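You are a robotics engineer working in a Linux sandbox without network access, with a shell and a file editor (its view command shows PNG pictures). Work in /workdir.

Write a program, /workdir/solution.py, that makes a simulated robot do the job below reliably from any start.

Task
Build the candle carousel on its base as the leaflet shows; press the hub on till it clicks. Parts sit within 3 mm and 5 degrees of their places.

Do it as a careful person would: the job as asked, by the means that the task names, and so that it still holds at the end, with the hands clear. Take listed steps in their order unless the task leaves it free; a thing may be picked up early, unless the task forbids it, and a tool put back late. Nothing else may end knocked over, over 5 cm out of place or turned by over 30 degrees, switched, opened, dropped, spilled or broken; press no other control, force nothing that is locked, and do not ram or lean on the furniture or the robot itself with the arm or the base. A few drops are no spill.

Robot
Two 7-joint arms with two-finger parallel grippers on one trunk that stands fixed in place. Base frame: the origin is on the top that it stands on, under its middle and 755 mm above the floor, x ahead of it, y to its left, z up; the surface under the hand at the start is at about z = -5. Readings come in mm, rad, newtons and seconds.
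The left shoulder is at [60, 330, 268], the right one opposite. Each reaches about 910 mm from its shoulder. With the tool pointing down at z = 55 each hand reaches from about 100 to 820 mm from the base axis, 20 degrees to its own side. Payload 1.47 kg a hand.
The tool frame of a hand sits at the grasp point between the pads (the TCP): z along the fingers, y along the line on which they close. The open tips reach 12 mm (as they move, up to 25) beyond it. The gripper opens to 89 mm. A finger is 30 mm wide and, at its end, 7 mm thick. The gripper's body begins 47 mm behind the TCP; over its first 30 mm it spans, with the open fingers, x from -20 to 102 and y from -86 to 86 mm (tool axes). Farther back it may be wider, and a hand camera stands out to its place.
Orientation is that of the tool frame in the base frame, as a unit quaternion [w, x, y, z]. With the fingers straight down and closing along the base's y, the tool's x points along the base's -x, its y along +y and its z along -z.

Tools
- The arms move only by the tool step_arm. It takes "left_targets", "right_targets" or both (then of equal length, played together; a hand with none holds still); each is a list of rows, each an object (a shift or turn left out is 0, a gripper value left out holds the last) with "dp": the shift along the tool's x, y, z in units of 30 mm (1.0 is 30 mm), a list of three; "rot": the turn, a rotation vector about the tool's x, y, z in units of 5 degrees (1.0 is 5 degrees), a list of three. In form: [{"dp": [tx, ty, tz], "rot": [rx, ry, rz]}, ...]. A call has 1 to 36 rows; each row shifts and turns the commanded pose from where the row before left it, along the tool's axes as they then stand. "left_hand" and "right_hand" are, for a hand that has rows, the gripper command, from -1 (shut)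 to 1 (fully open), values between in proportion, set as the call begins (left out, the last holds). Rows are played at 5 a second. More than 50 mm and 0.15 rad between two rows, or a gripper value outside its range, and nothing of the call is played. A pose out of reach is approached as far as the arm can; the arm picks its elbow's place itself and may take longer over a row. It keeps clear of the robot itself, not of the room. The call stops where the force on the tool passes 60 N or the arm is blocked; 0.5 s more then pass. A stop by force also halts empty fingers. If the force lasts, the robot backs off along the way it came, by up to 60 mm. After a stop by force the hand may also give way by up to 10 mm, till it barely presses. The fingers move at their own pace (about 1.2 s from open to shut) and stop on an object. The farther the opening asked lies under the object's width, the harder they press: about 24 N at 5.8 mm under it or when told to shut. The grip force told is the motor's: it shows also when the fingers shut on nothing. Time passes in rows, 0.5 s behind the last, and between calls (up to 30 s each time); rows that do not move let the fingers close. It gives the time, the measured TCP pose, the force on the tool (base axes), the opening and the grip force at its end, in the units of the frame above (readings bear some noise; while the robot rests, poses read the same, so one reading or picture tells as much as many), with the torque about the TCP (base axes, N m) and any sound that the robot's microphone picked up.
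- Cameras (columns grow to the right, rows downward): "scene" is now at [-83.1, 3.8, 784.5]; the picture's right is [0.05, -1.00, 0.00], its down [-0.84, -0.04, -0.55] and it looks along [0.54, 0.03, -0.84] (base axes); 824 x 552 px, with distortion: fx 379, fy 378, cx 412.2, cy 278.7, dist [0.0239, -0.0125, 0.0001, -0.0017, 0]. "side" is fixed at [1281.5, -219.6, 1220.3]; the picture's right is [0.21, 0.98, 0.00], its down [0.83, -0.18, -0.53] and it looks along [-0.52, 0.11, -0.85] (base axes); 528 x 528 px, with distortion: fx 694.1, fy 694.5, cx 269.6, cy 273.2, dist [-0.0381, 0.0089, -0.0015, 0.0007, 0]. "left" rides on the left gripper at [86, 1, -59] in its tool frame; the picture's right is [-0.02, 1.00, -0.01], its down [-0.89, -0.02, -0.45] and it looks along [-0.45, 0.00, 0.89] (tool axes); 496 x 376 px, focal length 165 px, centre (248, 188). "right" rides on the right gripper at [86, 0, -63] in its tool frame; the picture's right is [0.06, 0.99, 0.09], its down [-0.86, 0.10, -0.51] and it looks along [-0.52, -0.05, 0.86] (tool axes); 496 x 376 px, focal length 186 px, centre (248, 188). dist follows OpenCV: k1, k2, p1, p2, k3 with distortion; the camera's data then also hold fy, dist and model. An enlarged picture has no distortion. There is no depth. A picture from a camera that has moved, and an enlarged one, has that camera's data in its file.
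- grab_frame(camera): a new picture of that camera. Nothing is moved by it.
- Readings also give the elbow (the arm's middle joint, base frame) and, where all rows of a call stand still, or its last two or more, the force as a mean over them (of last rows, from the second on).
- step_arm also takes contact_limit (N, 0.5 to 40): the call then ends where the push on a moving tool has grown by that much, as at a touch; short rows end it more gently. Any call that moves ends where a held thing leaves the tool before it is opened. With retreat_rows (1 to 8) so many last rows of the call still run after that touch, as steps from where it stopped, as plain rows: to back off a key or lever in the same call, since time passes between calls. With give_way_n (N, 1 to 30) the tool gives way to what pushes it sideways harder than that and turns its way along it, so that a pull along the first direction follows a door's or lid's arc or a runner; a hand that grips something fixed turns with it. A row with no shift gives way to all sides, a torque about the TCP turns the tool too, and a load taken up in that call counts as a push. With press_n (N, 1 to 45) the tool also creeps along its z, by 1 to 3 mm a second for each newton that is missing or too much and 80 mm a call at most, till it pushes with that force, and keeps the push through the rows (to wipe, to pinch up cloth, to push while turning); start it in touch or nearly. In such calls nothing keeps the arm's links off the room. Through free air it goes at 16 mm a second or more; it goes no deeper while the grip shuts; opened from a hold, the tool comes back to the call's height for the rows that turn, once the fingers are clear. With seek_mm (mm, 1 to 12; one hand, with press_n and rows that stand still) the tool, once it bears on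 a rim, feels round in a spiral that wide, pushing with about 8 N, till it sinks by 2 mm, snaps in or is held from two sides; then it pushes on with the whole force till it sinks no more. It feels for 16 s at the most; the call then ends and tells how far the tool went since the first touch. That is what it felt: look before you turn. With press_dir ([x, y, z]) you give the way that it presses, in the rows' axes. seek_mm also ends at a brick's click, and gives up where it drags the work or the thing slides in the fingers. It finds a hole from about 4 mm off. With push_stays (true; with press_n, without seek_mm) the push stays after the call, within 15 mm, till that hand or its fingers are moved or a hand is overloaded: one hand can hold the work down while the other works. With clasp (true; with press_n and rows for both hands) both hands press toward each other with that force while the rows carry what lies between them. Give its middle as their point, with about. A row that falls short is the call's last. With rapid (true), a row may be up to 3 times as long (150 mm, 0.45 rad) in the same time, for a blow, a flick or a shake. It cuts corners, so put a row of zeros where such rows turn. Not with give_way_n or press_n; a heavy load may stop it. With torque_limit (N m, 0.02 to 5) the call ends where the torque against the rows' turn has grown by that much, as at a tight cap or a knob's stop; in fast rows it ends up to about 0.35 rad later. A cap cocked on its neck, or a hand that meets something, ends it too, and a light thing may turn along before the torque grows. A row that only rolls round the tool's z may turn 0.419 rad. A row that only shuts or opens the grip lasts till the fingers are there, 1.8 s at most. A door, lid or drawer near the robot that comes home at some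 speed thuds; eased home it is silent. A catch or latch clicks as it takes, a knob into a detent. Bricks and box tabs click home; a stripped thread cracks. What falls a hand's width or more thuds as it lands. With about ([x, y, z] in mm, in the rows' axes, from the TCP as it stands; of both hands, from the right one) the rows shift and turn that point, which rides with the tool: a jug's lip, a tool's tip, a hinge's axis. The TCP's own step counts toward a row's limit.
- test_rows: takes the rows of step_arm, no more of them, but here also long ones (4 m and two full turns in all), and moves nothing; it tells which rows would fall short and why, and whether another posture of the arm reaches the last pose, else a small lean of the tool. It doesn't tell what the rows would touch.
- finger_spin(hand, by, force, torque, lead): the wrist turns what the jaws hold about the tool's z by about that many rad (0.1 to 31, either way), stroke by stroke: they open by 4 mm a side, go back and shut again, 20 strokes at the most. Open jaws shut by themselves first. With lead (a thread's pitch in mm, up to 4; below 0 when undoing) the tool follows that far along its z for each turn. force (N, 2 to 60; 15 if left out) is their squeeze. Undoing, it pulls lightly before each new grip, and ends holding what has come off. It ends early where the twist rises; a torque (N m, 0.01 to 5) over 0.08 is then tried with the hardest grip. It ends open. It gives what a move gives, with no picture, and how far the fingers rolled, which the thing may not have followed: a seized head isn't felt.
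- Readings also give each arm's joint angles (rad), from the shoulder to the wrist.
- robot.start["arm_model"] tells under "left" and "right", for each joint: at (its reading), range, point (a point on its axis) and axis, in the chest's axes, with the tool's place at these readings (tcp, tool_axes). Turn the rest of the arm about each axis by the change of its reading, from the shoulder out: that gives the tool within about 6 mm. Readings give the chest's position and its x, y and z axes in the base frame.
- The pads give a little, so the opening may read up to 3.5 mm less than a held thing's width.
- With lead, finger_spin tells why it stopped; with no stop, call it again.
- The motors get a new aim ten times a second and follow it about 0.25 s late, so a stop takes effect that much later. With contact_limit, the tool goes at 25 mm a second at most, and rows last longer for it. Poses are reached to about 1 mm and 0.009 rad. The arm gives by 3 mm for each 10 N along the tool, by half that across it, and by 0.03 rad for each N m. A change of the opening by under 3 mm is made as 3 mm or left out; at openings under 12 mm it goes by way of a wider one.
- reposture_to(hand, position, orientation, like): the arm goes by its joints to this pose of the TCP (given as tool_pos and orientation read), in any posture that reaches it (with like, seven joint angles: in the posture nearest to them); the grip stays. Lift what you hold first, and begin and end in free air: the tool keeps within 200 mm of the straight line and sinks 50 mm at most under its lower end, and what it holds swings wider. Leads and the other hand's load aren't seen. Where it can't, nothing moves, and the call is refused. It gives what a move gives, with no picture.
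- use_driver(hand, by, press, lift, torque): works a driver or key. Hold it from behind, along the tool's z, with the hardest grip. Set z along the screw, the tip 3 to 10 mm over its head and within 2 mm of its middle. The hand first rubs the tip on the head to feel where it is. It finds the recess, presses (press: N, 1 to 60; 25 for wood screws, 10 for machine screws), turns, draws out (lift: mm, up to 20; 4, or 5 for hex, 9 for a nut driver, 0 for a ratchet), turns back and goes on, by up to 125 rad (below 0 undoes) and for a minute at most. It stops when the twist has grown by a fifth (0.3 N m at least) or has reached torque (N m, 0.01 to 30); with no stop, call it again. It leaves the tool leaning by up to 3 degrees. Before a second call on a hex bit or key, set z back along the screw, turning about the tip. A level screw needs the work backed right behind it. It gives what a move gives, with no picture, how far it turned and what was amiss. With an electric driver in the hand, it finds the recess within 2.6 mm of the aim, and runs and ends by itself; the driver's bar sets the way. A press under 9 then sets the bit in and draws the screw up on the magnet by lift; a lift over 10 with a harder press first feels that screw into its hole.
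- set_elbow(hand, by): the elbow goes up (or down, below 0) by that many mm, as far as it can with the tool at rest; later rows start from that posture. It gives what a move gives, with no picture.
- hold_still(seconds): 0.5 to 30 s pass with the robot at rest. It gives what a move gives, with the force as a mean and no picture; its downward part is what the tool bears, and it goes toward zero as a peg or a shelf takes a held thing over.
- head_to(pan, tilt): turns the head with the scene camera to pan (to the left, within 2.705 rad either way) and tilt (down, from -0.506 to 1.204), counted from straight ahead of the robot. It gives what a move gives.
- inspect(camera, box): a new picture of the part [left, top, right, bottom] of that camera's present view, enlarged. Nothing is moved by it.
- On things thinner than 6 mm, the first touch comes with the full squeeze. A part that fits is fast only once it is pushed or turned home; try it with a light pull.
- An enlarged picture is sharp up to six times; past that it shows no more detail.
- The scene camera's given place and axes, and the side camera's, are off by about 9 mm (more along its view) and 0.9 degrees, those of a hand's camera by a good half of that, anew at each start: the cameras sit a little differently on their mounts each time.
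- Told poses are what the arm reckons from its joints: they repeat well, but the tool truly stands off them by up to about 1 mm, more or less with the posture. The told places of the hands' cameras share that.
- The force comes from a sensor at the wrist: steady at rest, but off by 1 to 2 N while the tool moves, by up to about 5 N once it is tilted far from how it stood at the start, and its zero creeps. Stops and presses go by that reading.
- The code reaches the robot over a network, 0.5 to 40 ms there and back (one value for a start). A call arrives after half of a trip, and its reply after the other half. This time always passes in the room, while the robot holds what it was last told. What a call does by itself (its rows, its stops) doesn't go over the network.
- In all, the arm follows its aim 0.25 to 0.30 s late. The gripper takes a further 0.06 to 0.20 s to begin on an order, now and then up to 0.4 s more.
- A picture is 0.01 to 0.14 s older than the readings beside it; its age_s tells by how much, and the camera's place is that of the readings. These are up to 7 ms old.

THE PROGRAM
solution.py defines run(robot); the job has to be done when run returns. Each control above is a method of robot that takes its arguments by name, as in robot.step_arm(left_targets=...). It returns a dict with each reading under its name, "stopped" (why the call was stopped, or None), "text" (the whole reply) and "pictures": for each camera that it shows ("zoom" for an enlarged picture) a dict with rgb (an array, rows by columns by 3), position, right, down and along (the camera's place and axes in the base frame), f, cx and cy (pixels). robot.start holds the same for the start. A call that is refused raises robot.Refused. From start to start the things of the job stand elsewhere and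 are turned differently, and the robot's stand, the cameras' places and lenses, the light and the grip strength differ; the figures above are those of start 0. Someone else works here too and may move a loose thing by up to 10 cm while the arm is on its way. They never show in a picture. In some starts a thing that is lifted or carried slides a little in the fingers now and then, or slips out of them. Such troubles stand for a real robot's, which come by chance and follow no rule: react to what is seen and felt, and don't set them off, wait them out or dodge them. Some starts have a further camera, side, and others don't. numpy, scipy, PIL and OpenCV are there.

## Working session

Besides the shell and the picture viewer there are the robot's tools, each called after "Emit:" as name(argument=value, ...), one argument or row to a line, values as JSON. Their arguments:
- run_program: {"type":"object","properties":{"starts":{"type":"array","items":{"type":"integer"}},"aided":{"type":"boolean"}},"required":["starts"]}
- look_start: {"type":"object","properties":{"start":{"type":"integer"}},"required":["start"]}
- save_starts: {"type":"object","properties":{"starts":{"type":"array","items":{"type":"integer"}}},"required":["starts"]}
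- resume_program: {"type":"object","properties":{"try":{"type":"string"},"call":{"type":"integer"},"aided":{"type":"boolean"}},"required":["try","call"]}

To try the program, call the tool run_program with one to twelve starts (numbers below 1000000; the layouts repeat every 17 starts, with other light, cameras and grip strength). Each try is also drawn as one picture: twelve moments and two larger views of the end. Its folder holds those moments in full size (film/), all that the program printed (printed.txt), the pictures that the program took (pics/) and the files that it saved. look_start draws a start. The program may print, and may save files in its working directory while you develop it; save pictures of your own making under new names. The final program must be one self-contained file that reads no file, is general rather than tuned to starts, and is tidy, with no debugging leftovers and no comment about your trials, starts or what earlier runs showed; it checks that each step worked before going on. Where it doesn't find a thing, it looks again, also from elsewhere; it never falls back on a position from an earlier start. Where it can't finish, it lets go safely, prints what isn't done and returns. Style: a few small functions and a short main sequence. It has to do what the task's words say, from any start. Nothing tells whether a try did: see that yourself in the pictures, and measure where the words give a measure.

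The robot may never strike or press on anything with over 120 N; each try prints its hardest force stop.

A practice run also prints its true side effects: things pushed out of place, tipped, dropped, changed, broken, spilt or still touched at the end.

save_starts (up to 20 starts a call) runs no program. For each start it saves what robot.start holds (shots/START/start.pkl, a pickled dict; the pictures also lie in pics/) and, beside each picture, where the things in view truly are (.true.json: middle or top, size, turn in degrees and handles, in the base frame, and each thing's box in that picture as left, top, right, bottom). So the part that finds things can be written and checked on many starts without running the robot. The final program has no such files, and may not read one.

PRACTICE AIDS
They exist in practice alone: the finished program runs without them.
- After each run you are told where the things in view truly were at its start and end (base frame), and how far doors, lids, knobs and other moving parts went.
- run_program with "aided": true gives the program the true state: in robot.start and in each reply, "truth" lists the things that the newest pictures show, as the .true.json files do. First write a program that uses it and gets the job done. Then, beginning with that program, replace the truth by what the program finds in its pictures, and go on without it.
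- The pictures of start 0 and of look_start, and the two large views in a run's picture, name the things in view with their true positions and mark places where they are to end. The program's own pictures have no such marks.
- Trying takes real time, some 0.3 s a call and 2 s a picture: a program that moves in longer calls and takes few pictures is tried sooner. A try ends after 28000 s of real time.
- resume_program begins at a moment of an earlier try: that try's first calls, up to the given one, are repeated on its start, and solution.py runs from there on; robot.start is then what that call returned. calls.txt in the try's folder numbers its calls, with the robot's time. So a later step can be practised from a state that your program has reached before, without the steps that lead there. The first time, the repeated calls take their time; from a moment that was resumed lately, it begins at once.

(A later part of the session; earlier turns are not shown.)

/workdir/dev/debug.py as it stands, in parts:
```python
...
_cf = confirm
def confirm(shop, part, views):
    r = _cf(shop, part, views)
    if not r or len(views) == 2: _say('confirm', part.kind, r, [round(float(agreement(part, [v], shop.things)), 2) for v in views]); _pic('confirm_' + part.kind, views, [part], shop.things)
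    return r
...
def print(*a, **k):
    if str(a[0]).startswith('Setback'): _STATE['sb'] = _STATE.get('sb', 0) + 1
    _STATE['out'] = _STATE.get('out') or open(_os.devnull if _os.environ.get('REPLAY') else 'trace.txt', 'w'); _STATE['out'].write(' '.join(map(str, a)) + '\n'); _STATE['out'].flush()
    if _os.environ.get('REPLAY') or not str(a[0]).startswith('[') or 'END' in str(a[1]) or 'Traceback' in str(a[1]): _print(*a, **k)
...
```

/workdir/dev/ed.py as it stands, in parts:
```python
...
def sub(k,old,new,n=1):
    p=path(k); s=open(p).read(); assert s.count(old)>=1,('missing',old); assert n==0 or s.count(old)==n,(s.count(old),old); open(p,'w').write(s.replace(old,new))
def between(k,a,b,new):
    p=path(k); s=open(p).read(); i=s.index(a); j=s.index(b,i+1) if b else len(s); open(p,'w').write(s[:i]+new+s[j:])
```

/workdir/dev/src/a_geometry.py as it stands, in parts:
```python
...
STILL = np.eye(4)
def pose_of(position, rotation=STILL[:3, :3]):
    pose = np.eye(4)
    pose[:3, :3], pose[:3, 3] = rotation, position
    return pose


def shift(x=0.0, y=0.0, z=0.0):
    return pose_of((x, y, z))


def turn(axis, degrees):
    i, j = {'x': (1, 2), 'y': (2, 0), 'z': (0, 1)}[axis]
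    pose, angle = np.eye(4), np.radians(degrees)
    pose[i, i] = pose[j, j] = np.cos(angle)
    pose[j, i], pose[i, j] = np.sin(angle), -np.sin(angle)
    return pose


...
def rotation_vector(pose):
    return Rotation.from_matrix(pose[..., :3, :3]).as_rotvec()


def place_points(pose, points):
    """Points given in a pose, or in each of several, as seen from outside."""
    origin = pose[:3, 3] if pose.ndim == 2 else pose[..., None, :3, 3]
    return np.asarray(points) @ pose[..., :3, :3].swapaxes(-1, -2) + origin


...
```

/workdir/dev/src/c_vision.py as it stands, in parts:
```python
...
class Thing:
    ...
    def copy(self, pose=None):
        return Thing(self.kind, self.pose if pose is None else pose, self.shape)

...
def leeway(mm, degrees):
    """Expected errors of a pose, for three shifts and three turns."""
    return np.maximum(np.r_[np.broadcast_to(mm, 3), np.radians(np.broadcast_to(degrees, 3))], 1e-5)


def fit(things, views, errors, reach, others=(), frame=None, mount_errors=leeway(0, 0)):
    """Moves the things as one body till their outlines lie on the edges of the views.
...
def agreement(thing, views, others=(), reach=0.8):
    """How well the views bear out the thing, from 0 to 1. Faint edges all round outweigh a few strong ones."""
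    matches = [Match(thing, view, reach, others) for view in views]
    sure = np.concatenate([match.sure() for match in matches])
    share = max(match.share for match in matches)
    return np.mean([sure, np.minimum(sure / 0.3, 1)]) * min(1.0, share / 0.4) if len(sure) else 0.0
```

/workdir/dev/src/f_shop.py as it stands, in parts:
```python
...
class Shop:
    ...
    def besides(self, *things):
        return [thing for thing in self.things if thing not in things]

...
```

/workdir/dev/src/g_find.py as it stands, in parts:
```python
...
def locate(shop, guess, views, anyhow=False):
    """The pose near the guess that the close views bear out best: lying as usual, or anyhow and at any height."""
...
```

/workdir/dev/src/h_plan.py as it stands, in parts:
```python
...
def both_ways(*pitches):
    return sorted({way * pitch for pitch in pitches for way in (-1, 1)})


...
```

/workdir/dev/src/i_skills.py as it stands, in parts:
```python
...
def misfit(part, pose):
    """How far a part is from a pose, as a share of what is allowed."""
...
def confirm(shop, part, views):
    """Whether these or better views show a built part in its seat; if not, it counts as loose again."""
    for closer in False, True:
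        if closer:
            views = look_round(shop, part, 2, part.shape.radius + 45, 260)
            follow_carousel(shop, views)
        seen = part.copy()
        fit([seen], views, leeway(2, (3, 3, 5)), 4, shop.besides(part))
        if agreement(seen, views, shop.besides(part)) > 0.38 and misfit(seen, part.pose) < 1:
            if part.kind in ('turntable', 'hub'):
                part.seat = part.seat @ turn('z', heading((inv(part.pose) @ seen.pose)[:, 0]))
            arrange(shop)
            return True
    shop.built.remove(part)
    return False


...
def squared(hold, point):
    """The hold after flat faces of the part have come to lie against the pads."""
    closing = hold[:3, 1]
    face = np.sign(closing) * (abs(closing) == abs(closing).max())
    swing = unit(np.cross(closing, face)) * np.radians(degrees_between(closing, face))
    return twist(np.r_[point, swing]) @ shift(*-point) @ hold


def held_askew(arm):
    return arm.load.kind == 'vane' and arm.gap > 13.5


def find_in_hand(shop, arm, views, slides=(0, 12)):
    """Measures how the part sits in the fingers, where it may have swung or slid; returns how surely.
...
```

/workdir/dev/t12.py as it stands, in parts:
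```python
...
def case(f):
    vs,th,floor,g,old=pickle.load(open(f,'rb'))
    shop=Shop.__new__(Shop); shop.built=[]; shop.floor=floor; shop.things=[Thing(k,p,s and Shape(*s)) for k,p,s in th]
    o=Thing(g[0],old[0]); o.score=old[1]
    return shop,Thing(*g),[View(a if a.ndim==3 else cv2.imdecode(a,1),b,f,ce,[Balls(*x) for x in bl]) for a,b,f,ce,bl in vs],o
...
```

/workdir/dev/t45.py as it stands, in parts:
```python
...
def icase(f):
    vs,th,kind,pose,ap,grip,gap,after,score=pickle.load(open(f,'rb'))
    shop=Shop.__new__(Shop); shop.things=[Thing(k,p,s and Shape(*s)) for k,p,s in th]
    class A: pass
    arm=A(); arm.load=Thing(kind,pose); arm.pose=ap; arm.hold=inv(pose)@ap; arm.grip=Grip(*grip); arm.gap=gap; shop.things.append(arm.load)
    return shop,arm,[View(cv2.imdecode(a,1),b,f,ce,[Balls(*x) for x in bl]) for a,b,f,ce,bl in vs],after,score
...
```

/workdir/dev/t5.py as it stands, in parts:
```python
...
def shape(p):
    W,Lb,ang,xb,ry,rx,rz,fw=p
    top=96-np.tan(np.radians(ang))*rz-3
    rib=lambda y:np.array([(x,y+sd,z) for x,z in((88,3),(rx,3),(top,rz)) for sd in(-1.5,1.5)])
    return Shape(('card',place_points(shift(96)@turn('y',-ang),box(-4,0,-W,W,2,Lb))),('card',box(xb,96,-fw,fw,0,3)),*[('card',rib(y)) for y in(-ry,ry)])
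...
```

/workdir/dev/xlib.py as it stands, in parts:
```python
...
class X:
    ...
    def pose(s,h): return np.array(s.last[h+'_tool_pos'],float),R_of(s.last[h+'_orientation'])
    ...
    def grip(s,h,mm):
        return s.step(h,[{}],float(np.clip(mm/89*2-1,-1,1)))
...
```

```bash
cd /workdir/dev && cat src/h_plan.py; cat t45.py; cat t12.py; cat t44.py
```

```text
# ---------------------------------------------------------------- choosing a grip

Grip = collections.namedtuple('Grip', 'pose point width rim early cost')
Plan = collections.namedtuple('Plan', 'cost arm grip tool', defaults=(None, None, None))
PLAY, BACK, LIFT, HOVER, DROP = 9, 65, 60, 12, 4
# The opening to ask for where a full squeeze would crush the part.
GENTLE = {'tealight': 34.2}
# The rim of a seat that the pads never meet, and that of one which a grip is not meant for.
CLEAR, BARRED = -99, 999


def shortfall(hold, width, rim):
    """By how much a part stays above its seat when the fingers have come down to the rim of that."""
    tips = box(-12, 12, -width / 2, width / 2, *[finger_tip(width) - 3.5] * 2)
    return max(0.0, rim + 5 - place_points(hold, tips)[..., 2].min(-1).max())


def grip_at(point, width, rim, pitch=0, depth=5.0, low=0.0, spin=0, roll=0, cost=0.0):
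    """The pads meet the part at a point that lies depth behind their tips and low beside their middle."""
    point = np.array(point if np.ndim(point) else (0, 0, point), float)
    pose = (pose_of(point) @ turn('z', spin) @ turn('y', 180) @ turn('x', roll) @ turn('y', pitch)
            @ shift(low * np.sign(pitch), 0, depth - finger_tip(width)))
    return Grip(pose, point, width, rim, shortfall(pose, width, rim), cost + abs(pitch) / 25)


def both_ways(*pitches):
    return sorted({way * pitch for pitch in pitches for way in (-1, 1)})


def figure_grips(height, width):
    """Grips by the widest part: for seating the figure, and for getting it out from between other things."""
    ways = (0, 0), (15, 3), (30, 5), (45, 3), (55, 2), (65, 3), (72, 4), (92, 0)
    seating = [grip_at(height, width, 11, pitch, 7 if abs(pitch) < 20 else 5, low, cost=0.3 + 0.2 * (pitch > 0))
               for pitch, low in ways for pitch in both_ways(pitch)]
    freeing = [grip_at(height, width, BARRED, pitch, depth, low, cost=abs(low) / 5 + 4 - depth)
               for pitch in both_ways(70, 84, 100) for low in (-11, -8, -4, 4, 10) for depth in (4, -3)]
    return seating + freeing


def vane_grips(spin):
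    """Grips by the stem, square or askew, and by the peg."""
    seating = [grip_at((20 - abs(pitch) / 15, 0, 6), 12, CLEAR, pitch, depth, spin=spin, roll=roll,
                       cost=spin / 150 + (4 - depth) / 2 + abs(roll) / 5)
               for pitch in both_ways(0, 15, 30) for roll in both_ways(0, 9, 18)
               for depth in (4, 2, 0) if depth or pitch]
    turning = [grip_at((21, 0, 6), 14, BARRED, pitch, depth, spin=spin, roll=roll, cost=abs(wrap(roll, 90)) / 8)
               for roll in both_ways(*range(30, 181, 15)) for pitch, depth in ((0, 4), (0, 2), (20, 1), (-20, 1))]
    by_peg = [grip_at((0, 0, -10), 11, BARRED, pitch, 5, min(7.5, abs(pitch) / 6), spin + 90, 180, cost=2)
              for pitch in both_ways(0, 15, 30, 55, 70, 82, 94)]
    return seating + turning + by_peg


GRIPS = {
    'turntable': [grip_at(81 if abs(pitch) < 60 else 72, 18, 12, pitch, 8, spin=spin)
                  for pitch in both_ways(0, 15, 30, 62, 75) for spin in range(0, 360, 30)]
    + [grip_at(height, 18, 12, pitch, 3.5, spin=spin, cost=2)
       for height, pitch in ((72, 66), (55, 82)) for pitch in both_ways(pitch) for spin in range(0, 360, 30)],
    'snowman': figure_grips(21.5, 27) + [grip_at(42, 21, 11, pitch, 6) for pitch in both_ways(0, 15, 30)]
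    + [grip_at(47, 21, 11, pitch, 5) for pitch in both_ways(45, 58, 70, 82)]
    + [grip_at(58, 14, BARRED, pitch, 4, 10, cost=4) for pitch in both_ways(60, 92)],
    'fir': figure_grips(23.5, 28) + [grip_at(39.5, 24, 11, pitch, 6, cost=1) for pitch in both_ways(0, 15, 30)],
    'tealight': [grip_at(17.5, 38, 12, pitch, 6 - abs(pitch) / 20, abs(pitch) / 8)
                 for pitch in both_ways(0, 15, 30, 45)]
    + [grip_at(11 + 6 * np.cos(np.radians(pitch)), 38, BARRED, pitch, 4, 10 * np.cos(np.radians(pitch)))
       for pitch in both_ways(65, 90, 120, 135)],
    'post': [grip_at(100, 16, 12, pitch, 10 if abs(pitch) < 50 else 4)
             for pitch in both_ways(0, 15, 30, 45, 58, 70, 82)]
    + [grip_at(62, 16, BARRED, pitch, 4) for pitch in both_ways(90)],
    'beam': [grip_at((x, 0, 6), 24, CLEAR, pitch, 3.5 - abs(pitch) / 5, cost=abs(x) / 40)
             for x in (-40, 0, 40) for pitch in both_ways(0, 12, 25)]
    + [grip_at((x, 6, 6), 12, BARRED, 0, 4, roll=90) for x in (-30, 30)]
    + [grip_at((72 * np.sign(pitch), 0, 6), width, BARRED, pitch, 3, abs(pitch) / 7, roll=roll, cost=3)
       for pitch in both_ways(25, 45, 62, 78) for width, roll in ((24, 0), (12, 90))],
    'hub': [grip_at(27, 17, CLEAR, pitch, 9 - abs(pitch) / 5, spin=spin, cost=abs(pitch) / 25)
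            for pitch in both_ways(0, 12, 25) for spin in (0, 20, 40)]
    + [grip_at(33, 17, CLEAR, 0, 3.5, spin=spin, cost=3) for spin in (0, 20, 40)]
    + [grip_at(8, 74, BARRED, pitch, 8, spin=spin)
       for pitch in both_ways(45, 70, 90, 110) for spin in range(0, 60, 12)],
    'vane': vane_grips(0) + vane_grips(180),
}
# How each kind may be let go over the mat, as (pitch, roll, height, cost); a leaning one tips over by itself.
RELEASES = {
    'turntable': [(0, 0, 0, 0), (30, 0, 0, 6)], 'snowman': [(0, 0, 0, 0), (96, 0, 0, 6)],
    'fir': [(0, 0, 0, 0), (97, 0, 0, 6)], 'post': [(0, 0, 0, 2), (90, 0, 0, 5)],
    'tealight': [(0, 0, 0, 0), (22, 0, 2, 3), (42, 0, 2, 6), (90, 0, 0, 20)],
    'beam': [(0, 0, 0, 0), (0, 45, 3, 4)], 'hub': [(0, 0, 0, 0), (32, 0, 0, 4), (55, 0, 0, 7), (90, 0, 0, 25)],
    'vane': [(11, -30, 0, 0), (4, 0, 0, 3), (3, -50, 3, 3), (0, 20, 14, 8), (-10, -90, 4, 20), (-10, -106, 0, 21),
             (-10, -106, 6, 24), (-10, -115, 8, 30)],
}


def symmetries(kind):
    """The turns that leave a part as it is."""
    turns = [turn('z', angle) for angle in range(0, 360, PERIODS.get(kind, 360) or 15)]
    if kind in ('post', 'beam'):
        middle = pose_of(SHAPES[kind].middle)
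        turns += [middle @ turn('x', 180) @ inv(middle) @ way for way in turns]
    return np.array(turns)


def handling(shop, arm, tools, gap, rise, things):
    """The cost of each tool pose, entered along its axis and left upwards or the reverse.

    Also gives the joint angles at the two ends of that way.
    """
    back, above = tools @ shift(z=-BACK), shift(z=rise) @ tools
    cost = np.where(tools[:, 2, 2] < -0.1, 1 + tools[:, 2, 2], np.inf)
    for stop in tools, tools @ shift(z=-15), tools @ shift(z=-35), back, shift(z=rise / 2) @ tools, above:
        rows = np.flatnonzero(np.isfinite(cost))
        cost[rows] += crowding(shop.gaps(*arm.hand_at(stop[rows], gap), things), 0.3, 3) / 2
    rows, ends = np.flatnonzero(np.isfinite(cost)), np.zeros((2, len(tools), 7))
    joints, strains = postures(shop, arm, tools[rows])
    cost[rows] += strains
    for end, stop in zip(ends, (back, above)):
        end[rows], reached = arm.solve(stop[rows], joints)
        cost[rows] += strain(shop, arm, end[rows], reached) / 2
    return cost, *ends


def grip_costs(shop, arm, part, poses, grips, rise, raised=0.0):
    """For each pose of the part and each grip: the least cost of having the hand there, and the hand's pose."""
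    tools = np.array(poses)[:, None, None] @ symmetries(part.kind) @ np.array([grip.pose for grip in grips])[:, None]
    tools[..., 2, 3] += np.reshape(raised, (-1, 1))
    cost, widths = np.zeros(tools.shape[:3]), np.array([grip.width for grip in grips])
    for width in set(widths):
        some = tools[:, widths == width]
        cost[:, widths == width] = handling(shop, arm, some.reshape(-1, 4, 4), width + PLAY, rise,
                                            shop.besides(part))[0].reshape(some.shape[:3])
    return cost.min(2), np.take_along_axis(tools, cost.argmin(2)[..., None, None, None], 2)[:, :, 0]


def ways_to_take(shop, arm, part):
    """A plan for each grip with which the arm can take the part as it lies."""
    grips = GRIPS[part.kind]
    costs, tools = grip_costs(shop, arm, part, [part.pose], grips, LIFT)
    return [Plan(cost + grip.cost + arm.parked + shop.whim(part), arm, grip, tool)
            for cost, grip, tool in zip(costs[0], grips, tools[0]) if np.isfinite(cost)]


def seating_costs(shop, arm, part, grips):
    """For each grip, the least cost of putting the part into a free seat."""
    parent, seats = free_seats(shop, part.kind)
    early, rise = np.array([grip.early for grip in grips]), ENTRIES[part.kind] + HOVER
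    return grip_costs(shop, arm, part, [parent.pose @ seat for seat in seats], grips, rise, early)[0].min(0) + early / 4


def cheapest(plans):
    return min((plan for plan in plans if np.isfinite(plan.cost)), key=lambda plan: plan.cost, default=Plan(np.inf))


def easiest_take(shop, part):
    return cheapest(plan for arm in shop.arms for plan in ways_to_take(shop, arm, part))


def plan_direct(shop, part, takes):
    """The best of the ways to take the part for going straight to a seat."""
    takes = {arm: [plan for plan in plans if plan.grip.early < ENTRIES[part.kind] - 3] for arm, plans in takes.items()}
    return cheapest(plan._replace(cost=plan.cost + cost) for arm, plans in takes.items() if plans
                    for plan, cost in zip(plans, seating_costs(shop, arm, part, [plan.grip for plan in plans])))


def plan_with_turn(shop, part, takes):
    """The same with the rotor turned first, and by how much."""
    angle, plans = rotor_angle(shop), {}
    for by in 40, -40, 80, -80, 120, -120, 160, -160:
        set_rotor(shop, angle + by)
        plans[by] = plan_direct(shop, part, takes)
    set_rotor(shop, angle)
    by = min(plans, key=lambda key: plans[key].cost + abs(key) / 100)
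    return plans[by], by


def free_spots(shop, part, count):
    """Places on the mat with room for the part, well apart, each with its cost."""
    mat = shop.the('mat')
    length, width, _ = mat.shape.corners.max(0) - max(40, 0.8 * part.shape.radius)
    local = np.array([(x, y, 0) for x in np.arange(-length, length, 20) for y in np.linspace(-width, width, 9)])
    points = place_points(mat.pose, local)
    column, size = points[:, None] + [(0, 0, 10), (0, 0, 40), (0, 0, 100)], part.shape.radius + 20
    room = shop.gaps(column, np.full(3, size), shop.besides(part, mat) + shop.uneven)[:, 1:].min(1)
    costs = (norm(points - shop.the('base').middle, axis=1) / 25 + abs(local[:, 1]) / 10 + np.maximum(10 - room, 0)) / 8
    spots = []
    for row in costs.argsort():
        apart = all(norm(points[row] - other) > 100 for other, _ in spots)
        if len(spots) < count and room[row] > -0.6 * size and apart:
            spots.append((points[row], costs[row]))
    return spots


def lying_places(shop, part, releases):
    """Poses in which the part could be left on the mat, with what each costs."""
    places, costs = [], []
    for (point, spot_cost), (pitch, roll, height, cost) in itertools.product(free_spots(shop, part, 3), releases):
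        for yaw in range(0, 360 if pitch or roll else PERIODS.get(part.kind, 360) or 1, 40):
            places.append(shift(z=height) @ pose_of(point) @ turn('z', yaw) @ resting(part.kind, pitch, roll))
            costs.append(spot_cost + cost + shop.whim(part))
    if not places:
        raise Setback(f'there is no room to put the {part.kind} down')
    skins = place_points(np.array(places), part.shape.skin)
    gaps = shop.gaps(skins, np.zeros(skins.shape[1]), shop.besides(part, shop.the('mat')) + shop.uneven)
    return places, costs + crowding(gaps[:, 1:], 4, 8)


def find_blocker(shop, part):
    """The loose part whose going would best let the fingers at this one."""
    everything, costs = shop.things, {}
    for other in shop.besides(part, *shop.built):
        if other.kind in PARTS and norm(other.middle - part.middle) < part.shape.radius + other.shape.radius + 60:
            shop.things = shop.besides(other)
            costs[other] = 4 * other.failures + easiest_take(shop, part).cost
            shop.things = everything
    if not np.isfinite(min(costs.values(), default=np.inf)):
        raise Setback(f'no grip suits the {part.kind} as it lies')
    return min(costs, key=costs.get)


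def plan_detour(shop, part, takes):
    """The best of the ways to take the part for laying it down elsewhere or otherwise."""
    places, costs = lying_places(shop, part, RELEASES[part.kind])
    best = Plan(np.inf)
    for plan in sorted(sum(takes.values(), []), key=lambda plan: plan.cost)[:120]:
        if plan.cost + min(*costs, 60) < best.cost:
            layings = grip_costs(shop, plan.arm, part, places, [plan.grip], LIFT, DROP)[0][:, 0] + costs
            best = cheapest([best, plan._replace(cost=plan.cost + min(layings.min(), 60))])
    return best
from t12 import *
def icase(f):
    vs,th,kind,pose,ap,grip,gap,after,score=pickle.load(open(f,'rb'))
    shop=Shop.__new__(Shop); shop.things=[Thing(k,p,s and Shape(*s)) for k,p,s in th]
    class A: pass
    arm=A(); arm.load=Thing(kind,pose); arm.pose=ap; arm.hold=inv(pose)@ap; arm.grip=Grip(*grip); arm.gap=gap; shop.things.append(arm.load)
    return shop,arm,[View(cv2.imdecode(a,1),b,f,ce,[Balls(*x) for x in bl]) for a,b,f,ce,bl in vs],after,score
def zoom(v,t,others,S=4,R=80):
    c=v.project(t.middle).astype(int) if not hasattr(v,'c') else v.c; v.c=c
    im=cv2.resize(cv2.getRectSubPix((255*(v.rgb[:,:,::-1]/255.)**.55).astype(np.uint8),(2*R+1,2*R+1),tuple(map(float,c))),None,fx=S,fy=S,interpolation=cv2.INTER_CUBIC)
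    m=Match(t,v,.4,others)
    for u,s in zip(v.project(m.points),m.sure()): cv2.circle(im,((u-c+R+.5)*S).astype(int).tolist(),1,(255,255,0) if s>.3 else (255,0,255),-1)
    return im
if __name__=='__main__':
  rows=[]
  for f in sys.argv[1:]:
    shop,arm,views,after,score=icase(f'inhand/{f}.pk'); part=arm.load; ims=[]
    frame=pose_of(place_points(part.pose,arm.grip.point),arm.pose[:3,:3])
    tight, wide = leeway((0.8, 0.3, 1.2), (1, 5, 2)), leeway((5, 0.5, 6), (6, 15, 4))
    for s,e,r in (0,tight,4),(0,wide,12),(12,wide,12):
        m=part.copy(shift(z=-s)@part.pose); fit([m],views,e,r,shop.besides(part),frame)
        print(f,s,r,round(agreement(m,views,shop.besides(part),.4),2),np.degrees(rotation_vector(inv(frame)@m.pose@inv(part.pose)@frame)).round(1)); ims.append(zoom(views[0],m,shop.besides(part),3))
    rows.append(np.hstack(ims))
  cv2.imwrite('v.png',np.vstack(rows))
from lib import *
def desc(t):
    e = Rotation.from_matrix(t.pose[:3, :3]).as_euler('ZYX', degrees=True)
    return f'{t.kind} {t.middle.round()} {e.round()} s{t.score:.2f}'.replace('. ',' ').replace('  ',' ')
def case(f):
    vs,th,floor,g,old=pickle.load(open(f,'rb'))
    shop=Shop.__new__(Shop); shop.built=[]; shop.floor=floor; shop.things=[Thing(k,p,s and Shape(*s)) for k,p,s in th]
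    o=Thing(g[0],old[0]); o.score=old[1]
    return shop,Thing(*g),[View(a if a.ndim==3 else cv2.imdecode(a,1),b,f,ce,[Balls(*x) for x in bl]) for a,b,f,ce,bl in vs],o
if __name__=='__main__':
  for f in sorted(sum((glob.glob(p) for p in sys.argv[2:]),[])):
    shop,g,views,o=case(f)
    if g.kind not in sys.argv[1]: continue
    t0=time.time(); a=locate(shop,g,views); t1=time.time(); b=locate(shop,g,views,(0,15,30,45),True)
    print(f[-12:-3],desc(o),'|',desc(a)[len(g.kind):],f'{t1-t0:.0f}s |',desc(b)[len(g.kind):],f'{time.time()-t1:.0f}s')
"""save the in-hand cases of a run"""
import sys,pickle,cv2
from replay import replay
run=sys.argv[1]
def hook(G):
    f=G['find_in_hand']
    def g(shop,arm,views,*a):
        st=(G['_views'](views),[t for t,o in zip(G['_things'](shop),shop.things) if o is not arm.load],arm.load.kind,arm.load.pose,arm.pose,tuple(arm.grip),arm.gap)
        r=f(shop,arm,views,*a); pickle.dump((*st,arm.load.pose,r),open(f'/workdir/dev/inhand/{run}_{G["_N"][0]:04d}.pk','wb')); return r
    G['find_in_hand']=g
    cf=G['confirm']
    def confirm(shop,part,views):
        st=(G['_views'](views),[t for t,o in zip(G['_things'](shop),shop.things) if o is not part],shop.floor,(part.kind,part.pose),(part.pose,0))
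        pickle.dump(st,open(f'/workdir/dev/seated/{run}_{G["_N"][0]:04d}_{shop.built.index(part):02d}.pk','wb')); return cf(shop,part,views)
    G['confirm']=confirm
replay(run,int(sys.argv[2]),hook=hook,quiet=True)
```

```bash
cd /workdir/dev && ls inhand | wc -l; ls inhand | sed 's/_[0-9]*.pk//' | sort | uniq -c; ls seated | sed 's/_[0-9]*_[0-9]*.pk//' | sort | uniq -c; cat lib.py; cat build.sh; python t45.py 043_start66_0376 043_start66_0388 043_start66_0394; ls inhand | grep 043_start66 | tr '\n' ' '
```

```text
517
     50 034_start224
     10 037_start306
      5 037_start308
     49 037_start309
     46 037_start310
     45 038_start208
     49 038_start210
     66 038_start218
     60 038_start224
      8 038_start319
     55 042_start337
     23 043_start202
     51 043_start66
     35 037_start310
     40 042_start337
      6 043_start202
     28 043_start66
import glob,pickle,sys,time,json
for _f in sorted(glob.glob('/workdir/dev/src/*.py')): exec(compile(open(_f).read(),_f,'exec'))
from mont import mont
np.set_printoptions(precision=2,suppress=True,linewidth=170)
def load(run): return {p['name']:p for p in pickle.load(open(f'/workdir/runs/{run}/log.pkl','rb'))}
NAMES={'carousel base':'base','carousel turntable':'turntable','carousel fir':'fir','carousel snowman':'snowman','tealight':'tealight','carousel post':'post','carousel beam':'beam','carousel vane':'vane','vane hub':'hub'}
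import tr
def true_things(T):
    out=[]
    for t in T:
        if t['name'] not in NAMES: continue
        k=NAMES[t['name']]; mid={'base':(0,0,24),'vane':(46.5,0,3.5)}.get(k,(0,0,t['size'][2]/2))
        th=Thing(k,pose_of(t['centre'])@turn('z',t['yaw'])@turn('y',t['tilt'] if k=='vane' and t['tilt']<4 else 0)@shift(*-np.array(mid,float))); th.t=t; th.mid=np.array(mid,float); out.append(th)
    return out
def draw(view,things,sc=1,others=(),txt=True):
    im=cv2.resize(view.rgb[:,:,::-1],None,fx=sc,fy=sc,interpolation=cv2.INTER_CUBIC)
    for t in things:
        if (t.middle-view.eye)@view.pose[:3,2]<5: continue
        m=Match(t,view,1,[*things,*others])
        if not len(m.points): continue
        s=m.pull(np.zeros(len(m.points)))[1]
        for u,v in zip(view.project(m.points),s):
            x,y=((u+.5)*sc-.5).round().astype(int); im[y:y+1+(sc>1),x:x+1+(sc>1)]=(255,255,0) if v>.4 else (255,0,255)
        if txt and t.kind not in('holder',):
            x,y=(view.project(t.middle)*sc).astype(int); cv2.putText(im,f'{t.kind[:4]} {s.mean():.2f}',(int(x)+10,int(y)-15),0,.4,(0,255,255),1)
    return im
#!/bin/bash
# build.sh [final|faults]
cd /workdir/dev
if [ "$1" = final ]; then cat src/*.py > ../solution.py; elif [ "$1" = faults ]; then cat src/*.py debug.py faults.py > ../solution.py; else cat src/*.py debug.py > ../solution.py; fi
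python -m py_compile ../solution.py && wc -l ../solution.py
043_start66_0376 0 4 0.34 [-0.   9.2  0.1]
043_start66_0376 0 12 0.42 [ -1.2 -12.3  -1.3]
043_start66_0376 12 12 0.43 [ -0.3 -13.3  -0.7]
043_start66_0388 0 4 0.34 [-0.4 -0.4 -0.2]
043_start66_0388 0 12 0.33 [-1.9  2.8 -0.9]
043_start66_0388 12 12 0.3 [0.8 6.5 0.3]
043_start66_0394 0 4 0.48 [ 0.   0.1 -0.4]
043_start66_0394 0 12 0.49 [-4.3 -0.9 -1.2]
043_start66_0394 12 12 0.0 [-0.  0.  0.]
043_start66_0105.pk 043_start66_0117.pk 043_start66_0123.pk 043_start66_0151.pk 043_start66_0160.pk 043_start66_0166.pk 043_start66_0198.pk 043_start66_0206.pk 043_start66_0212.pk 043_start66_0237.pk 043_start66_0246.pk 043_start66_0253.pk 043_start66_0309.pk 043_start66_0314.pk 043_start66_0360.pk 043_start66_0369.pk 043_start66_0376.pk 043_start66_0388.pk 043_start66_0394.pk 043_start66_0427.pk 043_start66_0434.pk 043_start66_0440.pk 043_start66_0468.pk 043_start66_0478.pk 043_start66_0484.pk 043_start66_0515.pk 043_start66_0523.pk 043_start66_0529.pk 043_start66_0563.pk 043_start66_0572.pk 043_start66_0578.pk 043_start66_0611.pk 043_start66_0624.pk 043_start66_0630.pk 043_start66_0660.pk 043_start66_0668.pk 043_start66_0678.pk 043_start66_0684.pk 043_start66_0712.pk 043_start66_0719.pk 043_start66_0725.pk 043_start66_0751.pk 043_start66_0760.pk 043_start66_0766.pk 043_start66_0794.pk 043_start66_0803.pk 043_start66_0810.pk 043_start66_0882.pk 043_start66_0890.pk 043_start66_0900.pk 043_start66_0906.pk 
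```

View /workdir/dev/v.png

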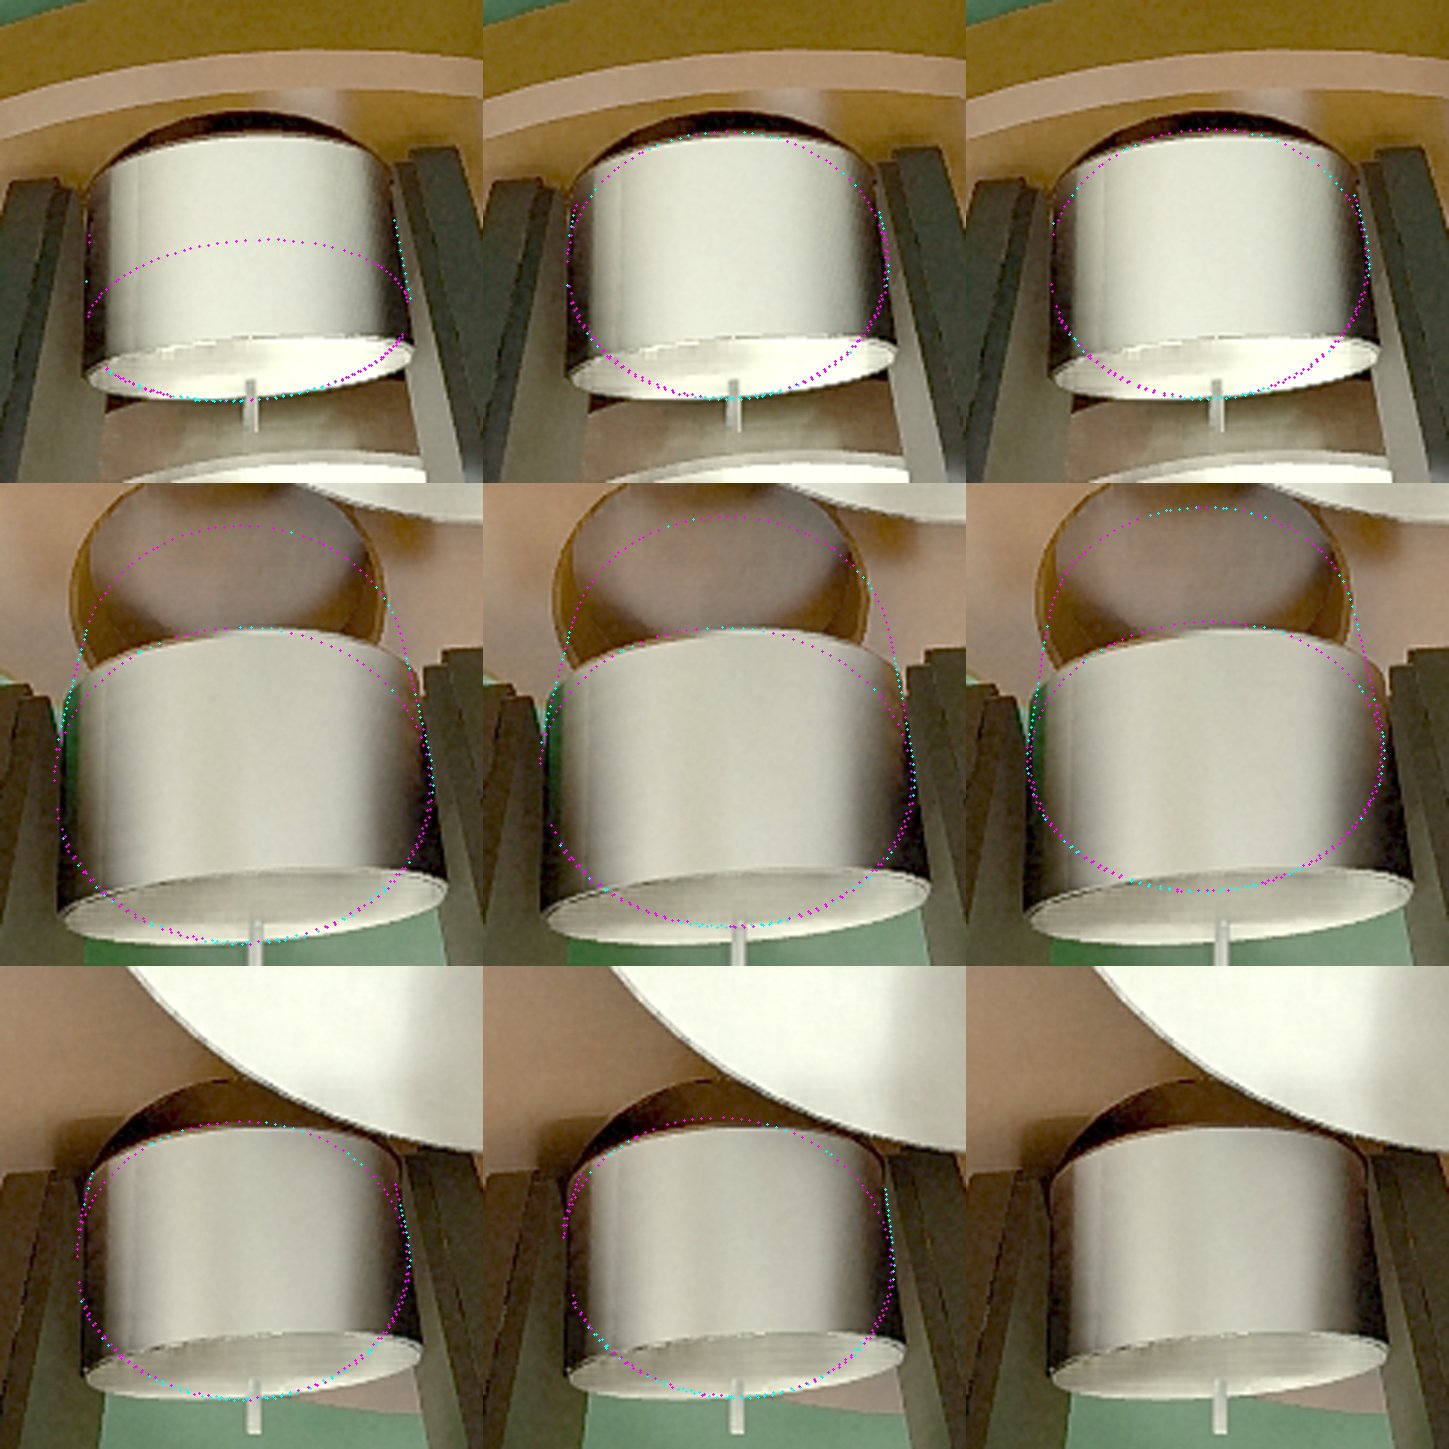

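```bash
cd /workdir/dev && cat > t56.py <<'EOF'
from t45 import *
# for every in-hand case: usual score, and the best score from swung starts
rows=[]
for f in sorted(glob.glob('inhand/*.pk')):
    shop,arm,views,after,score=icase(f); part=arm.load
    p0=part.pose.copy()
    frame=pose_of(place_points(part.pose,arm.grip.point),arm.pose[:3,:3])
    s=find_in_hand(shop,arm,views)
    if s>0.72: continue
    wide=leeway((5, 0.5, 6), (6, 15, 4)); res=[]
    for sw in -50,-25,25,50:
        m=part.copy(frame@turn('y',sw)@inv(frame)@p0)
        fit([m],views,wide,12,shop.besides(part),frame)
        m.shape=part.shape.colourless
        res.append((round(agreement(m,views,shop.besides(part),.4),2),sw,np.degrees(rotation_vector(inv(frame)@m.pose@inv(part.pose)@frame)).round(0).tolist(),round(float(norm(m.middle-part.middle)),1)))
    b=max(res)
    if b[0]>s+0.02: print(f[7:-3],part.kind,len(views),round(s,2),b,flush=True)
    rows.append(s)
print(len(rows))
EOF
time python t56.py
```

```text
034_start224_0860 vane 2 0.22 (np.float64(0.33), 50, [2.0, 44.0, 2.0], 13.8)
037_start309_0806 vane 2 0.32 (np.float64(0.37), 50, [3.0, 42.0, 3.0], 13.4)
038_start224_0283 snowman 2 0.53 (np.float64(0.55), 25, [-1.0, 1.0, -1.0], 0.9)
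038_start224_0293 snowman 2 0.6 (np.float64(0.73), 25, [1.0, 11.0, -1.0], 5.8)
038_start224_0333 snowman 2 0.53 (np.float64(0.64), 25, [-0.0, 12.0, -1.0], 5.8)
038_start224_0343 snowman 1 0.46 (np.float64(0.82), 50, [-1.0, 36.0, -3.0], 12.8)
038_start224_1029 vane 2 0.23 (np.float64(0.5), 50, [3.0, 45.0, -0.0], 14.6)
043_start66_0309 tealight 1 0.52 (np.float64(0.75), 50, [1.0, 55.0, -1.0], 0.8)
043_start66_0314 tealight 1 0.59 (np.float64(0.79), 25, [-2.0, 52.0, -1.0], 2.1)
043_start66_0376 tealight 2 0.49 (np.float64(0.81), 25, [1.0, 37.0, 1.0], 8.3)
043_start66_0394 tealight 2 0.57 (np.float64(0.8), 50, [1.0, 37.0, -0.0], 8.4)
64
real	2m13.805s
user	3m8.347s
sys	0m5.430s
```

```bash
cd /workdir/dev && python - <<'EOF'
from ed import *
between('i',"    part, tries = arm.load, []\n","    score, part.pose = max(tries","""    def fitted(start, bonus=0.0, errors=leeway((5, 0.5, 6), (6, 15, 4)), reach=12):
        moved = part.copy(start @ part.pose)
        fit([moved], views, errors, reach, shop.besides(part), frame)
        moved.shape = part.shape.colourless
        return agreement(moved, views, shop.besides(part), 0.4) + bonus, moved.pose

    part = arm.load
    if part.kind in ('vane', 'beam') and not held_askew(arm):
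        part.pose = arm.pose @ inv(squared(arm.hold, arm.grip.point))
    frame = pose_of(place_points(part.pose, arm.grip.point), arm.pose[:3, :3])
    tries = [fitted(STILL, 0.04, leeway((0.8, 0.3, 1.2), (1, 5, 2)), 4), *(fitted(shift(z=-by)) for by in slides)]
    if max(score for score, _ in tries) < 0.68:
        swung = [fitted(frame @ turn('y', angle) @ inv(frame), -0.1) for angle in both_ways(25, 50)]
        tries += [(score, pose) for score, pose in swung if score > 0.52]
""")
EOF
sed -n '/^def find_in_hand/,/^def check_load/p' src/i_skills.py; cat ed.py
cat > t57.py <<'EOF'
from t12 import *
for f in sorted(glob.glob('seated/*.pk')):
    shop,part,views,o=case(f)
    seen=part.copy(); fit([seen], views, leeway(2, (3, 3, 5)), 4, shop.things)
    a=agreement(seen,views,shop.things); m=misfit(seen,part.pose)
    if a>0.6 and m<1: continue
    t0=time.time(); r=locate(shop,part,views,True)
    print(f[7:-3],part.kind,len(views),f'a{a:.2f} m{m:.2f} | rival {r.score:.2f} m{misfit(r,part.pose):.2f} {time.time()-t0:.0f}s',flush=True)
EOF
time python t57.py
```

```text
def find_in_hand(shop, arm, views, slides=(0, 12)):
    """Measures how the part sits in the fingers, where it may have swung or slid; returns how surely.

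    The hand shades the part, so the fits are judged without regard to colour.
    """
    def fitted(start, bonus=0.0, errors=leeway((5, 0.5, 6), (6, 15, 4)), reach=12):
        moved = part.copy(start @ part.pose)
        fit([moved], views, errors, reach, shop.besides(part), frame)
        moved.shape = part.shape.colourless
        return agreement(moved, views, shop.besides(part), 0.4) + bonus, moved.pose

    part = arm.load
    if part.kind in ('vane', 'beam') and not held_askew(arm):
        part.pose = arm.pose @ inv(squared(arm.hold, arm.grip.point))
    frame = pose_of(place_points(part.pose, arm.grip.point), arm.pose[:3, :3])
    tries = [fitted(STILL, 0.04, leeway((0.8, 0.3, 1.2), (1, 5, 2)), 4), *(fitted(shift(z=-by)) for by in slides)]
    if max(score for score, _ in tries) < 0.68:
        swung = [fitted(frame @ turn('y', angle) @ inv(frame), -0.1) for angle in both_ways(25, 50)]
        tries += [(score, pose) for score, pose in swung if score > 0.52]
    score, part.pose = max(tries, key=lambda item: item[0])
    arm.hold = inv(part.pose) @ arm.pose
    early = shortfall(symmetries(part.kind) @ arm.hold, arm.grip.width, arm.grip.rim)
    arm.grip = arm.grip._replace(point=part.local(frame[:3, 3]), early=min(early, ENTRIES[part.kind] - 3))
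    return score


def check_load(shop, arm):
"""tiny edit helper: sub(file, old, new), between(file, start, end, new)"""
import glob
def path(k): return glob.glob(f'/workdir/dev/src/{k}_*.py')[0] if len(k)==1 else '/workdir/dev/'+k
def sub(k,old,new,n=1):
    p=path(k); s=open(p).read(); assert s.count(old)>=1,('missing',old); assert n==0 or s.count(old)==n,(s.count(old),old); open(p,'w').write(s.replace(old,new))
def between(k,a,b,new):
    p=path(k); s=open(p).read(); i=s.index(a); j=s.index(b,i+1) if b else len(s); open(p,'w').write(s[:i]+new+s[j:])
042_start337_0813_01 snowman 3 a0.57 m0.28 | rival 0.59 m0.31 14s
042_start337_0908_01 snowman 3 a0.57 m0.20 | rival 0.57 m0.20 13s
043_start66_0400_04 tealight 2 a0.44 m0.91 | rival 0.83 m6.80 4s
043_start66_0938_01 snowman 3 a0.44 m0.75 | rival 0.43 m0.89 14s
043_start66_0938_02 fir 3 a0.51 m0.63 | rival 0.55 m0.65 13s
043_start66_0938_04 tealight 3 a0.40 m0.73 | rival 0.90 m6.40 7s
real	1m15.134s
user	1m36.038s
sys	0m0.272s
```

```bash
cd /workdir/dev && python - <<'EOF'
from ed import *
sub('i','''def confirm(shop, part, views):''','''def seems_displaced(shop, part, views, score):
    """Whether the views bear out another pose of a built part far better than with that score."""
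    shop.things.remove(part)
    rival = locate(shop, part, views, anyhow=True)
    shop.things.append(part)
    return rival.score > max(score + 0.12, 0.6) and misfit(rival, part.pose) > 1


def confirm(shop, part, views):''')
sub('i','''        if agreement(seen, views, shop.besides(part)) > 0.38 and misfit(seen, part.pose) < 1:
''','''        score = agreement(seen, views, shop.besides(part))
        sure = score > 0.56 or closer and score > 0.38 and not seems_displaced(shop, part, views, score)
        if sure and misfit(seen, part.pose) < 1:
''')
EOF
cat debug.py; cat tt.sh; cat ../runs/043_start15/printed.txt | head -40
```

```text
# ======== DEV ONLY ========
import pickle as _pk, time as _tm, traceback as _tb, sys as _sys, os as _os
np.set_printoptions(precision=2, suppress=True, linewidth=200)
_LOG, _T0, _N, _STATE = [], _tm.time(), [0], {}
def _say(*a): print(f'[{_N[0]}]', *a, flush=True)
def _keep(x):
    if not _os.environ.get('REPLAY'):
        with open(f'log{_N[0] // 100:02d}.pk', 'ab') as f: _pk.dump(x, f)
class _Spy:
    def __init__(s, r): s._r = r; s.start = r.start; s.Refused = r.Refused
    def __getattr__(s, n):
        def call(**k):
            try: rep = getattr(s._r, n)(**k)
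            except s.Refused as e:
                _keep((n, k, e.args)); _say('REFUSED', n, str(e)[:200]); raise
            _N[0] += 1
            small = dict(rep); small['pictures'] = {c: dict(p, rgb=cv2.imencode('.png', p['rgb'])[1]) for c, p in (rep.get('pictures') or {}).items()}
            _keep((n, k, small))
            if 't' in rep: _STATE['last'] = rep
            extra = [l for l in rep.get('text', '').split('\n') if l.startswith(('heard', 'stopped')) and 'as much as was asked' not in l]
            if extra: _say('   !', n, ' | '.join(extra)[:260])
            return rep
        return call
def _draw(view, things, others):
    im = view.rgb[:, :, ::-1].copy()
    for t in things:
        if (t.middle - view.eye) @ view.pose[:3, 2] < 5: continue
        m = Match(t, view, 0.8, others)
        if not len(m.points): continue
        for u, v in zip(view.project(m.points), m.pull(np.zeros(len(m.points)))[1]):
            x, y = u.round().astype(int); im[y:y + 1, x:x + 1] = (255, 255, 0) if v > .4 else (255, 0, 255)
    return cv2.resize(im, (int(im.shape[1] * 376 / im.shape[0]), 376), interpolation=cv2.INTER_AREA)
def _pic(name, views, things, others):
    if _os.environ.get('NOPIC'): return
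    cv2.imwrite(f'd{_N[0]:04d}_{name}.jpg', np.hstack([_draw(v, things, others) for v in views]), [1, 93])
def _desc(t):
    e = Rotation.from_matrix(t.pose[:3, :3]).as_euler('ZYX', degrees=True)
    return f'{t.kind} {t.middle.round(1)} ypr{e.round(1)} s{t.score:.2f}'
def _tw(p): return f'{p[:3,3].round(2)} {np.degrees(rotation_vector(p)).round(2)}'
def _after(name):
    def deco(g):
        f = globals()[name]
        def w(*a, **k):
            t = _tm.process_time(); r = f(*a, **k); _STATE['dt'] = _tm.process_time() - t; g(r, *a, **k); return r
        globals()[name] = w
    return deco
@_after('calibrate')
def _(r, shop, arm, *a): _say('calibrated', arm.side, _tw(arm.camera.mount), _desc(shop.the('base')))
@_after('take_stock')
def _(r, shop, views):
    _say('head', _tw(shop.head.mount), 'tiles', len(views), 'stock', ' '.join(f'{t.kind[:4]}{t.score:.2f}' for t in shop.things[3:]))
    v = from_above(views, shop.floor, *TABLE, 1.0); im = v.rgb[:, :, ::-1].copy()
    for t in shop.things:
        for u in v.project(Match(t, v, 1, shop.things).points): cv2.circle(im, u.round().astype(int).tolist(), 1, (255, 0, 255), -1)
    cv2.imwrite(f'd{_N[0]:04d}_stock.jpg', np.rot90(im))
@_after('study')
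def _(r, shop, guess):
    _say('study', _desc(guess), '->', _desc(r[0]) if r[0] else None, f"{_STATE['dt']:.1f}s"); _pic('study_' + guess.kind, r[1], shop.things + ([] if r[0] else [guess]), shop.things)
def _views(views): return [(cv2.imencode('.png', v.rgb)[1], v.pose, v.focal, v.centre, [(b.centres, b.radii) for b in v.blockers]) for v in views]
def _things(shop): return [(t.kind, t.pose, t.shape.pieces if t.kind == 'mat' else None) for t in shop.things]
@_after('locate')
def _(r, shop, guess, views, *a, **k):
    if a or k: _say('  anyhow', _desc(r))
    elif not _os.environ.get('REPLAY'): _pk.dump((_views(views), _things(shop), shop.floor, (guess.kind, guess.pose), (r.pose, r.score)), open(f'case{_N[0]:04d}.pk', 'wb'))
@_after('plan_direct')
def _(r, shop, part, *a):
    if _STATE.get('pn') == _N[0]: return
    _STATE['pn'] = _N[0]
    if not r.arm: return _say('plan none', {k.side: len(v) for k, v in a[0].items()})
    e = Rotation.from_matrix((turn('y', 180) @ r.grip.pose)[:3, :3]).as_euler('ZXY', degrees=True)
    _say(f'plan {r.cost:.1f} {r.arm.side} at{r.grip.point} spin/roll/pitch{e.round()} early{r.grip.early:.1f} lean{180 - tilt_of(r.tool):.0f}', f"{_STATE['dt']:.1f}s")
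@_after('take_hold')
def _(r, shop, part, plan, *a): _say('held', _desc(part), 'gap', plan.arm.gap, 'off', (plan.arm.pose - plan.tool)[:3, 3].round(1), 'q', plan.arm.joints)
_fc = follow_carousel
def follow_carousel(shop, views, *a, **k):
    b = shop.the('base').pose; an = rotor_angle(shop) if shop.built else 0
    try: _fc(shop, views, *a, **k)
    except Astray: _pic('astray', views[:3], [shop.the('base'), *shop.built], shop.things); raise
    d = inv(b) @ shop.the('base').pose; dp = (shop.the("base").pose - b)[:3, 3]; da = rotor_angle(shop) - an if shop.built else 0
    if norm(dp) > 1.5 or abs(heading(d[:, 0])) > 1 or abs(da) > 2: _say(f'  carousel moved {dp.round(2)} {heading(d[:, 0]):.2f}', f'rotor {an:.1f}->{an + da:.1f}')
_fh = find_in_hand
def find_in_hand(shop, arm, views, *a):
    b = inv(arm.hold); r = _fh(shop, arm, views, *a); c = inv(arm.hold)
    _say(f'  in hand s{r:.2f}', [round(float(agreement(arm.load, [v], shop.things)), 2) for v in views], 'contact moved', (place_points(c, arm.grip.point) - place_points(b, arm.grip.point)).round(2), 'rot', np.degrees(rotation_vector(c @ inv(b))).round(1), 'lean', round(180 - tilt_of(arm.pose)), 'q', arm.joints)
    _pic('hover_' + arm.load.kind, views, [arm.load, shop.the('base'), *shop.built], shop.things); return r
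_li = lower_into
def lower_into(shop, arm, seat, nudges):
    g = arm.glide; goal = seat @ arm.hold
    def glide(t, pace=20.0, **k):
        s = g(t, pace, **k)
        if pace < 2: _say('    down', k['contact_limit'], 'stop' if s else 'free', (arm.pose - goal)[:3, 3].round(2), 'F', np.array(_STATE['last'][arm.side + '_force']))
        return s
    arm.glide = glide
    try: return _li(shop, arm, seat, nudges)
    finally: del arm.glide
_mf = misfit
def misfit(part, pose):
    m = _mf(part, pose)
    if .6 < m < 5: _say(f'  misfit {part.kind} {m:.2f}', (part.middle - part.copy(pose).middle).round(1), f'tilt {tilt_of(part.pose):.1f}')
    return m
_cf = confirm
def confirm(shop, part, views):
    r = _cf(shop, part, views)
    if not r or len(views) == 2: _say('confirm', part.kind, r, [round(float(agreement(part, [v], shop.things)), 2) for v in views]); _pic('confirm_' + part.kind, views, [part], shop.things)
    return r
@_after('plan_detour')
def _(r, shop, part, *a): _say('detour', round(r.cost, 1), r.arm.side, r.grip.point, f'lean{180 - tilt_of(r.tool):.0f}', f"{_STATE['dt']:.1f}s")
@_after('find_blocker')
def _(r, shop, part): _say('blocker', r and _desc(r))
@_after('turn_rotor')
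def _(r, shop, by): _say('turned rotor', round(by), '->', round(rotor_angle(shop), 1))
_print = print
def print(*a, **k):
    if str(a[0]).startswith('Setback'): _STATE['sb'] = _STATE.get('sb', 0) + 1
    _STATE['out'] = _STATE.get('out') or open(_os.devnull if _os.environ.get('REPLAY') else 'trace.txt', 'w'); _STATE['out'].write(' '.join(map(str, a)) + '\n'); _STATE['out'].flush()
    if _os.environ.get('REPLAY') or not str(a[0]).startswith('[') or 'END' in str(a[1]) or 'Traceback' in str(a[1]): _print(*a, **k)
_run = run
def run(robot):
    spy = _Spy(robot); _keep(dict(robot.start))
    try: _run(spy)
    except Exception: _say(_tb.format_exc()[-1500:])
    finally:
        _say(f'END setbacks {_STATE.get("sb", 0)} real {_tm.time() - _T0:.0f}s cpu {_tm.process_time():.0f}s sim {_STATE["last"]["t"]}')
#!/bin/bash
# tt.sh RUN from to [grep -v pattern]: trace lines between call numbers
awk -v a=$2 -v b=$3 '/^\[/{n=substr($1,2)+0} n>=a&&n<=b' /workdir/runs/$1/trace.txt | grep -v "${4:-zzzz}" | sed -e 's/  */ /g; s/\[ /[/g; s/ \]/]/g; s/spin.roll.pitch/srp/; s/contact moved/mv/; s/\([0-9]\)\. /\1 /g; s/\([0-9]\)\.\]/\1]/g' | cut -c1-190
Setback: the turntable does not go in.
Setback: the turntable does not seem to sit right.
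Setback: the turntable does not seem to sit right.
Setback: the turntable does not seem to sit right.
Setback: the turntable does not seem to sit right.
Setback: the turntable does not seem to sit right.
Setback: the turntable does not seem to sit right.
Setback: the turntable does not seem to sit right.
Setback: the turntable does not seem to sit right.
Setback: the turntable does not seem to sit right.
Setback: the turntable does not seem to sit right.
Setback: the turntable does not seem to sit right.
Setback: the turntable does not seem to sit right.
Setback: the turntable does not seem to sit right.
Setback: the turntable does not seem to sit right.
Setback: the turntable does not seem to sit right.
Setback: the turntable does not seem to sit right.
Setback: the turntable does not seem to sit right.
Setback: the turntable does not seem to sit right.
Setback: the turntable does not seem to sit right.
Stopped: too many setbacks. Not built in: turntable, snowman, fir, tealight, tealight, post, post, beam, hub, vane, vane, vane, vane, vane, vane.
[1159] END setbacks 20 real 2284s cpu 214s sim 1464.0
```

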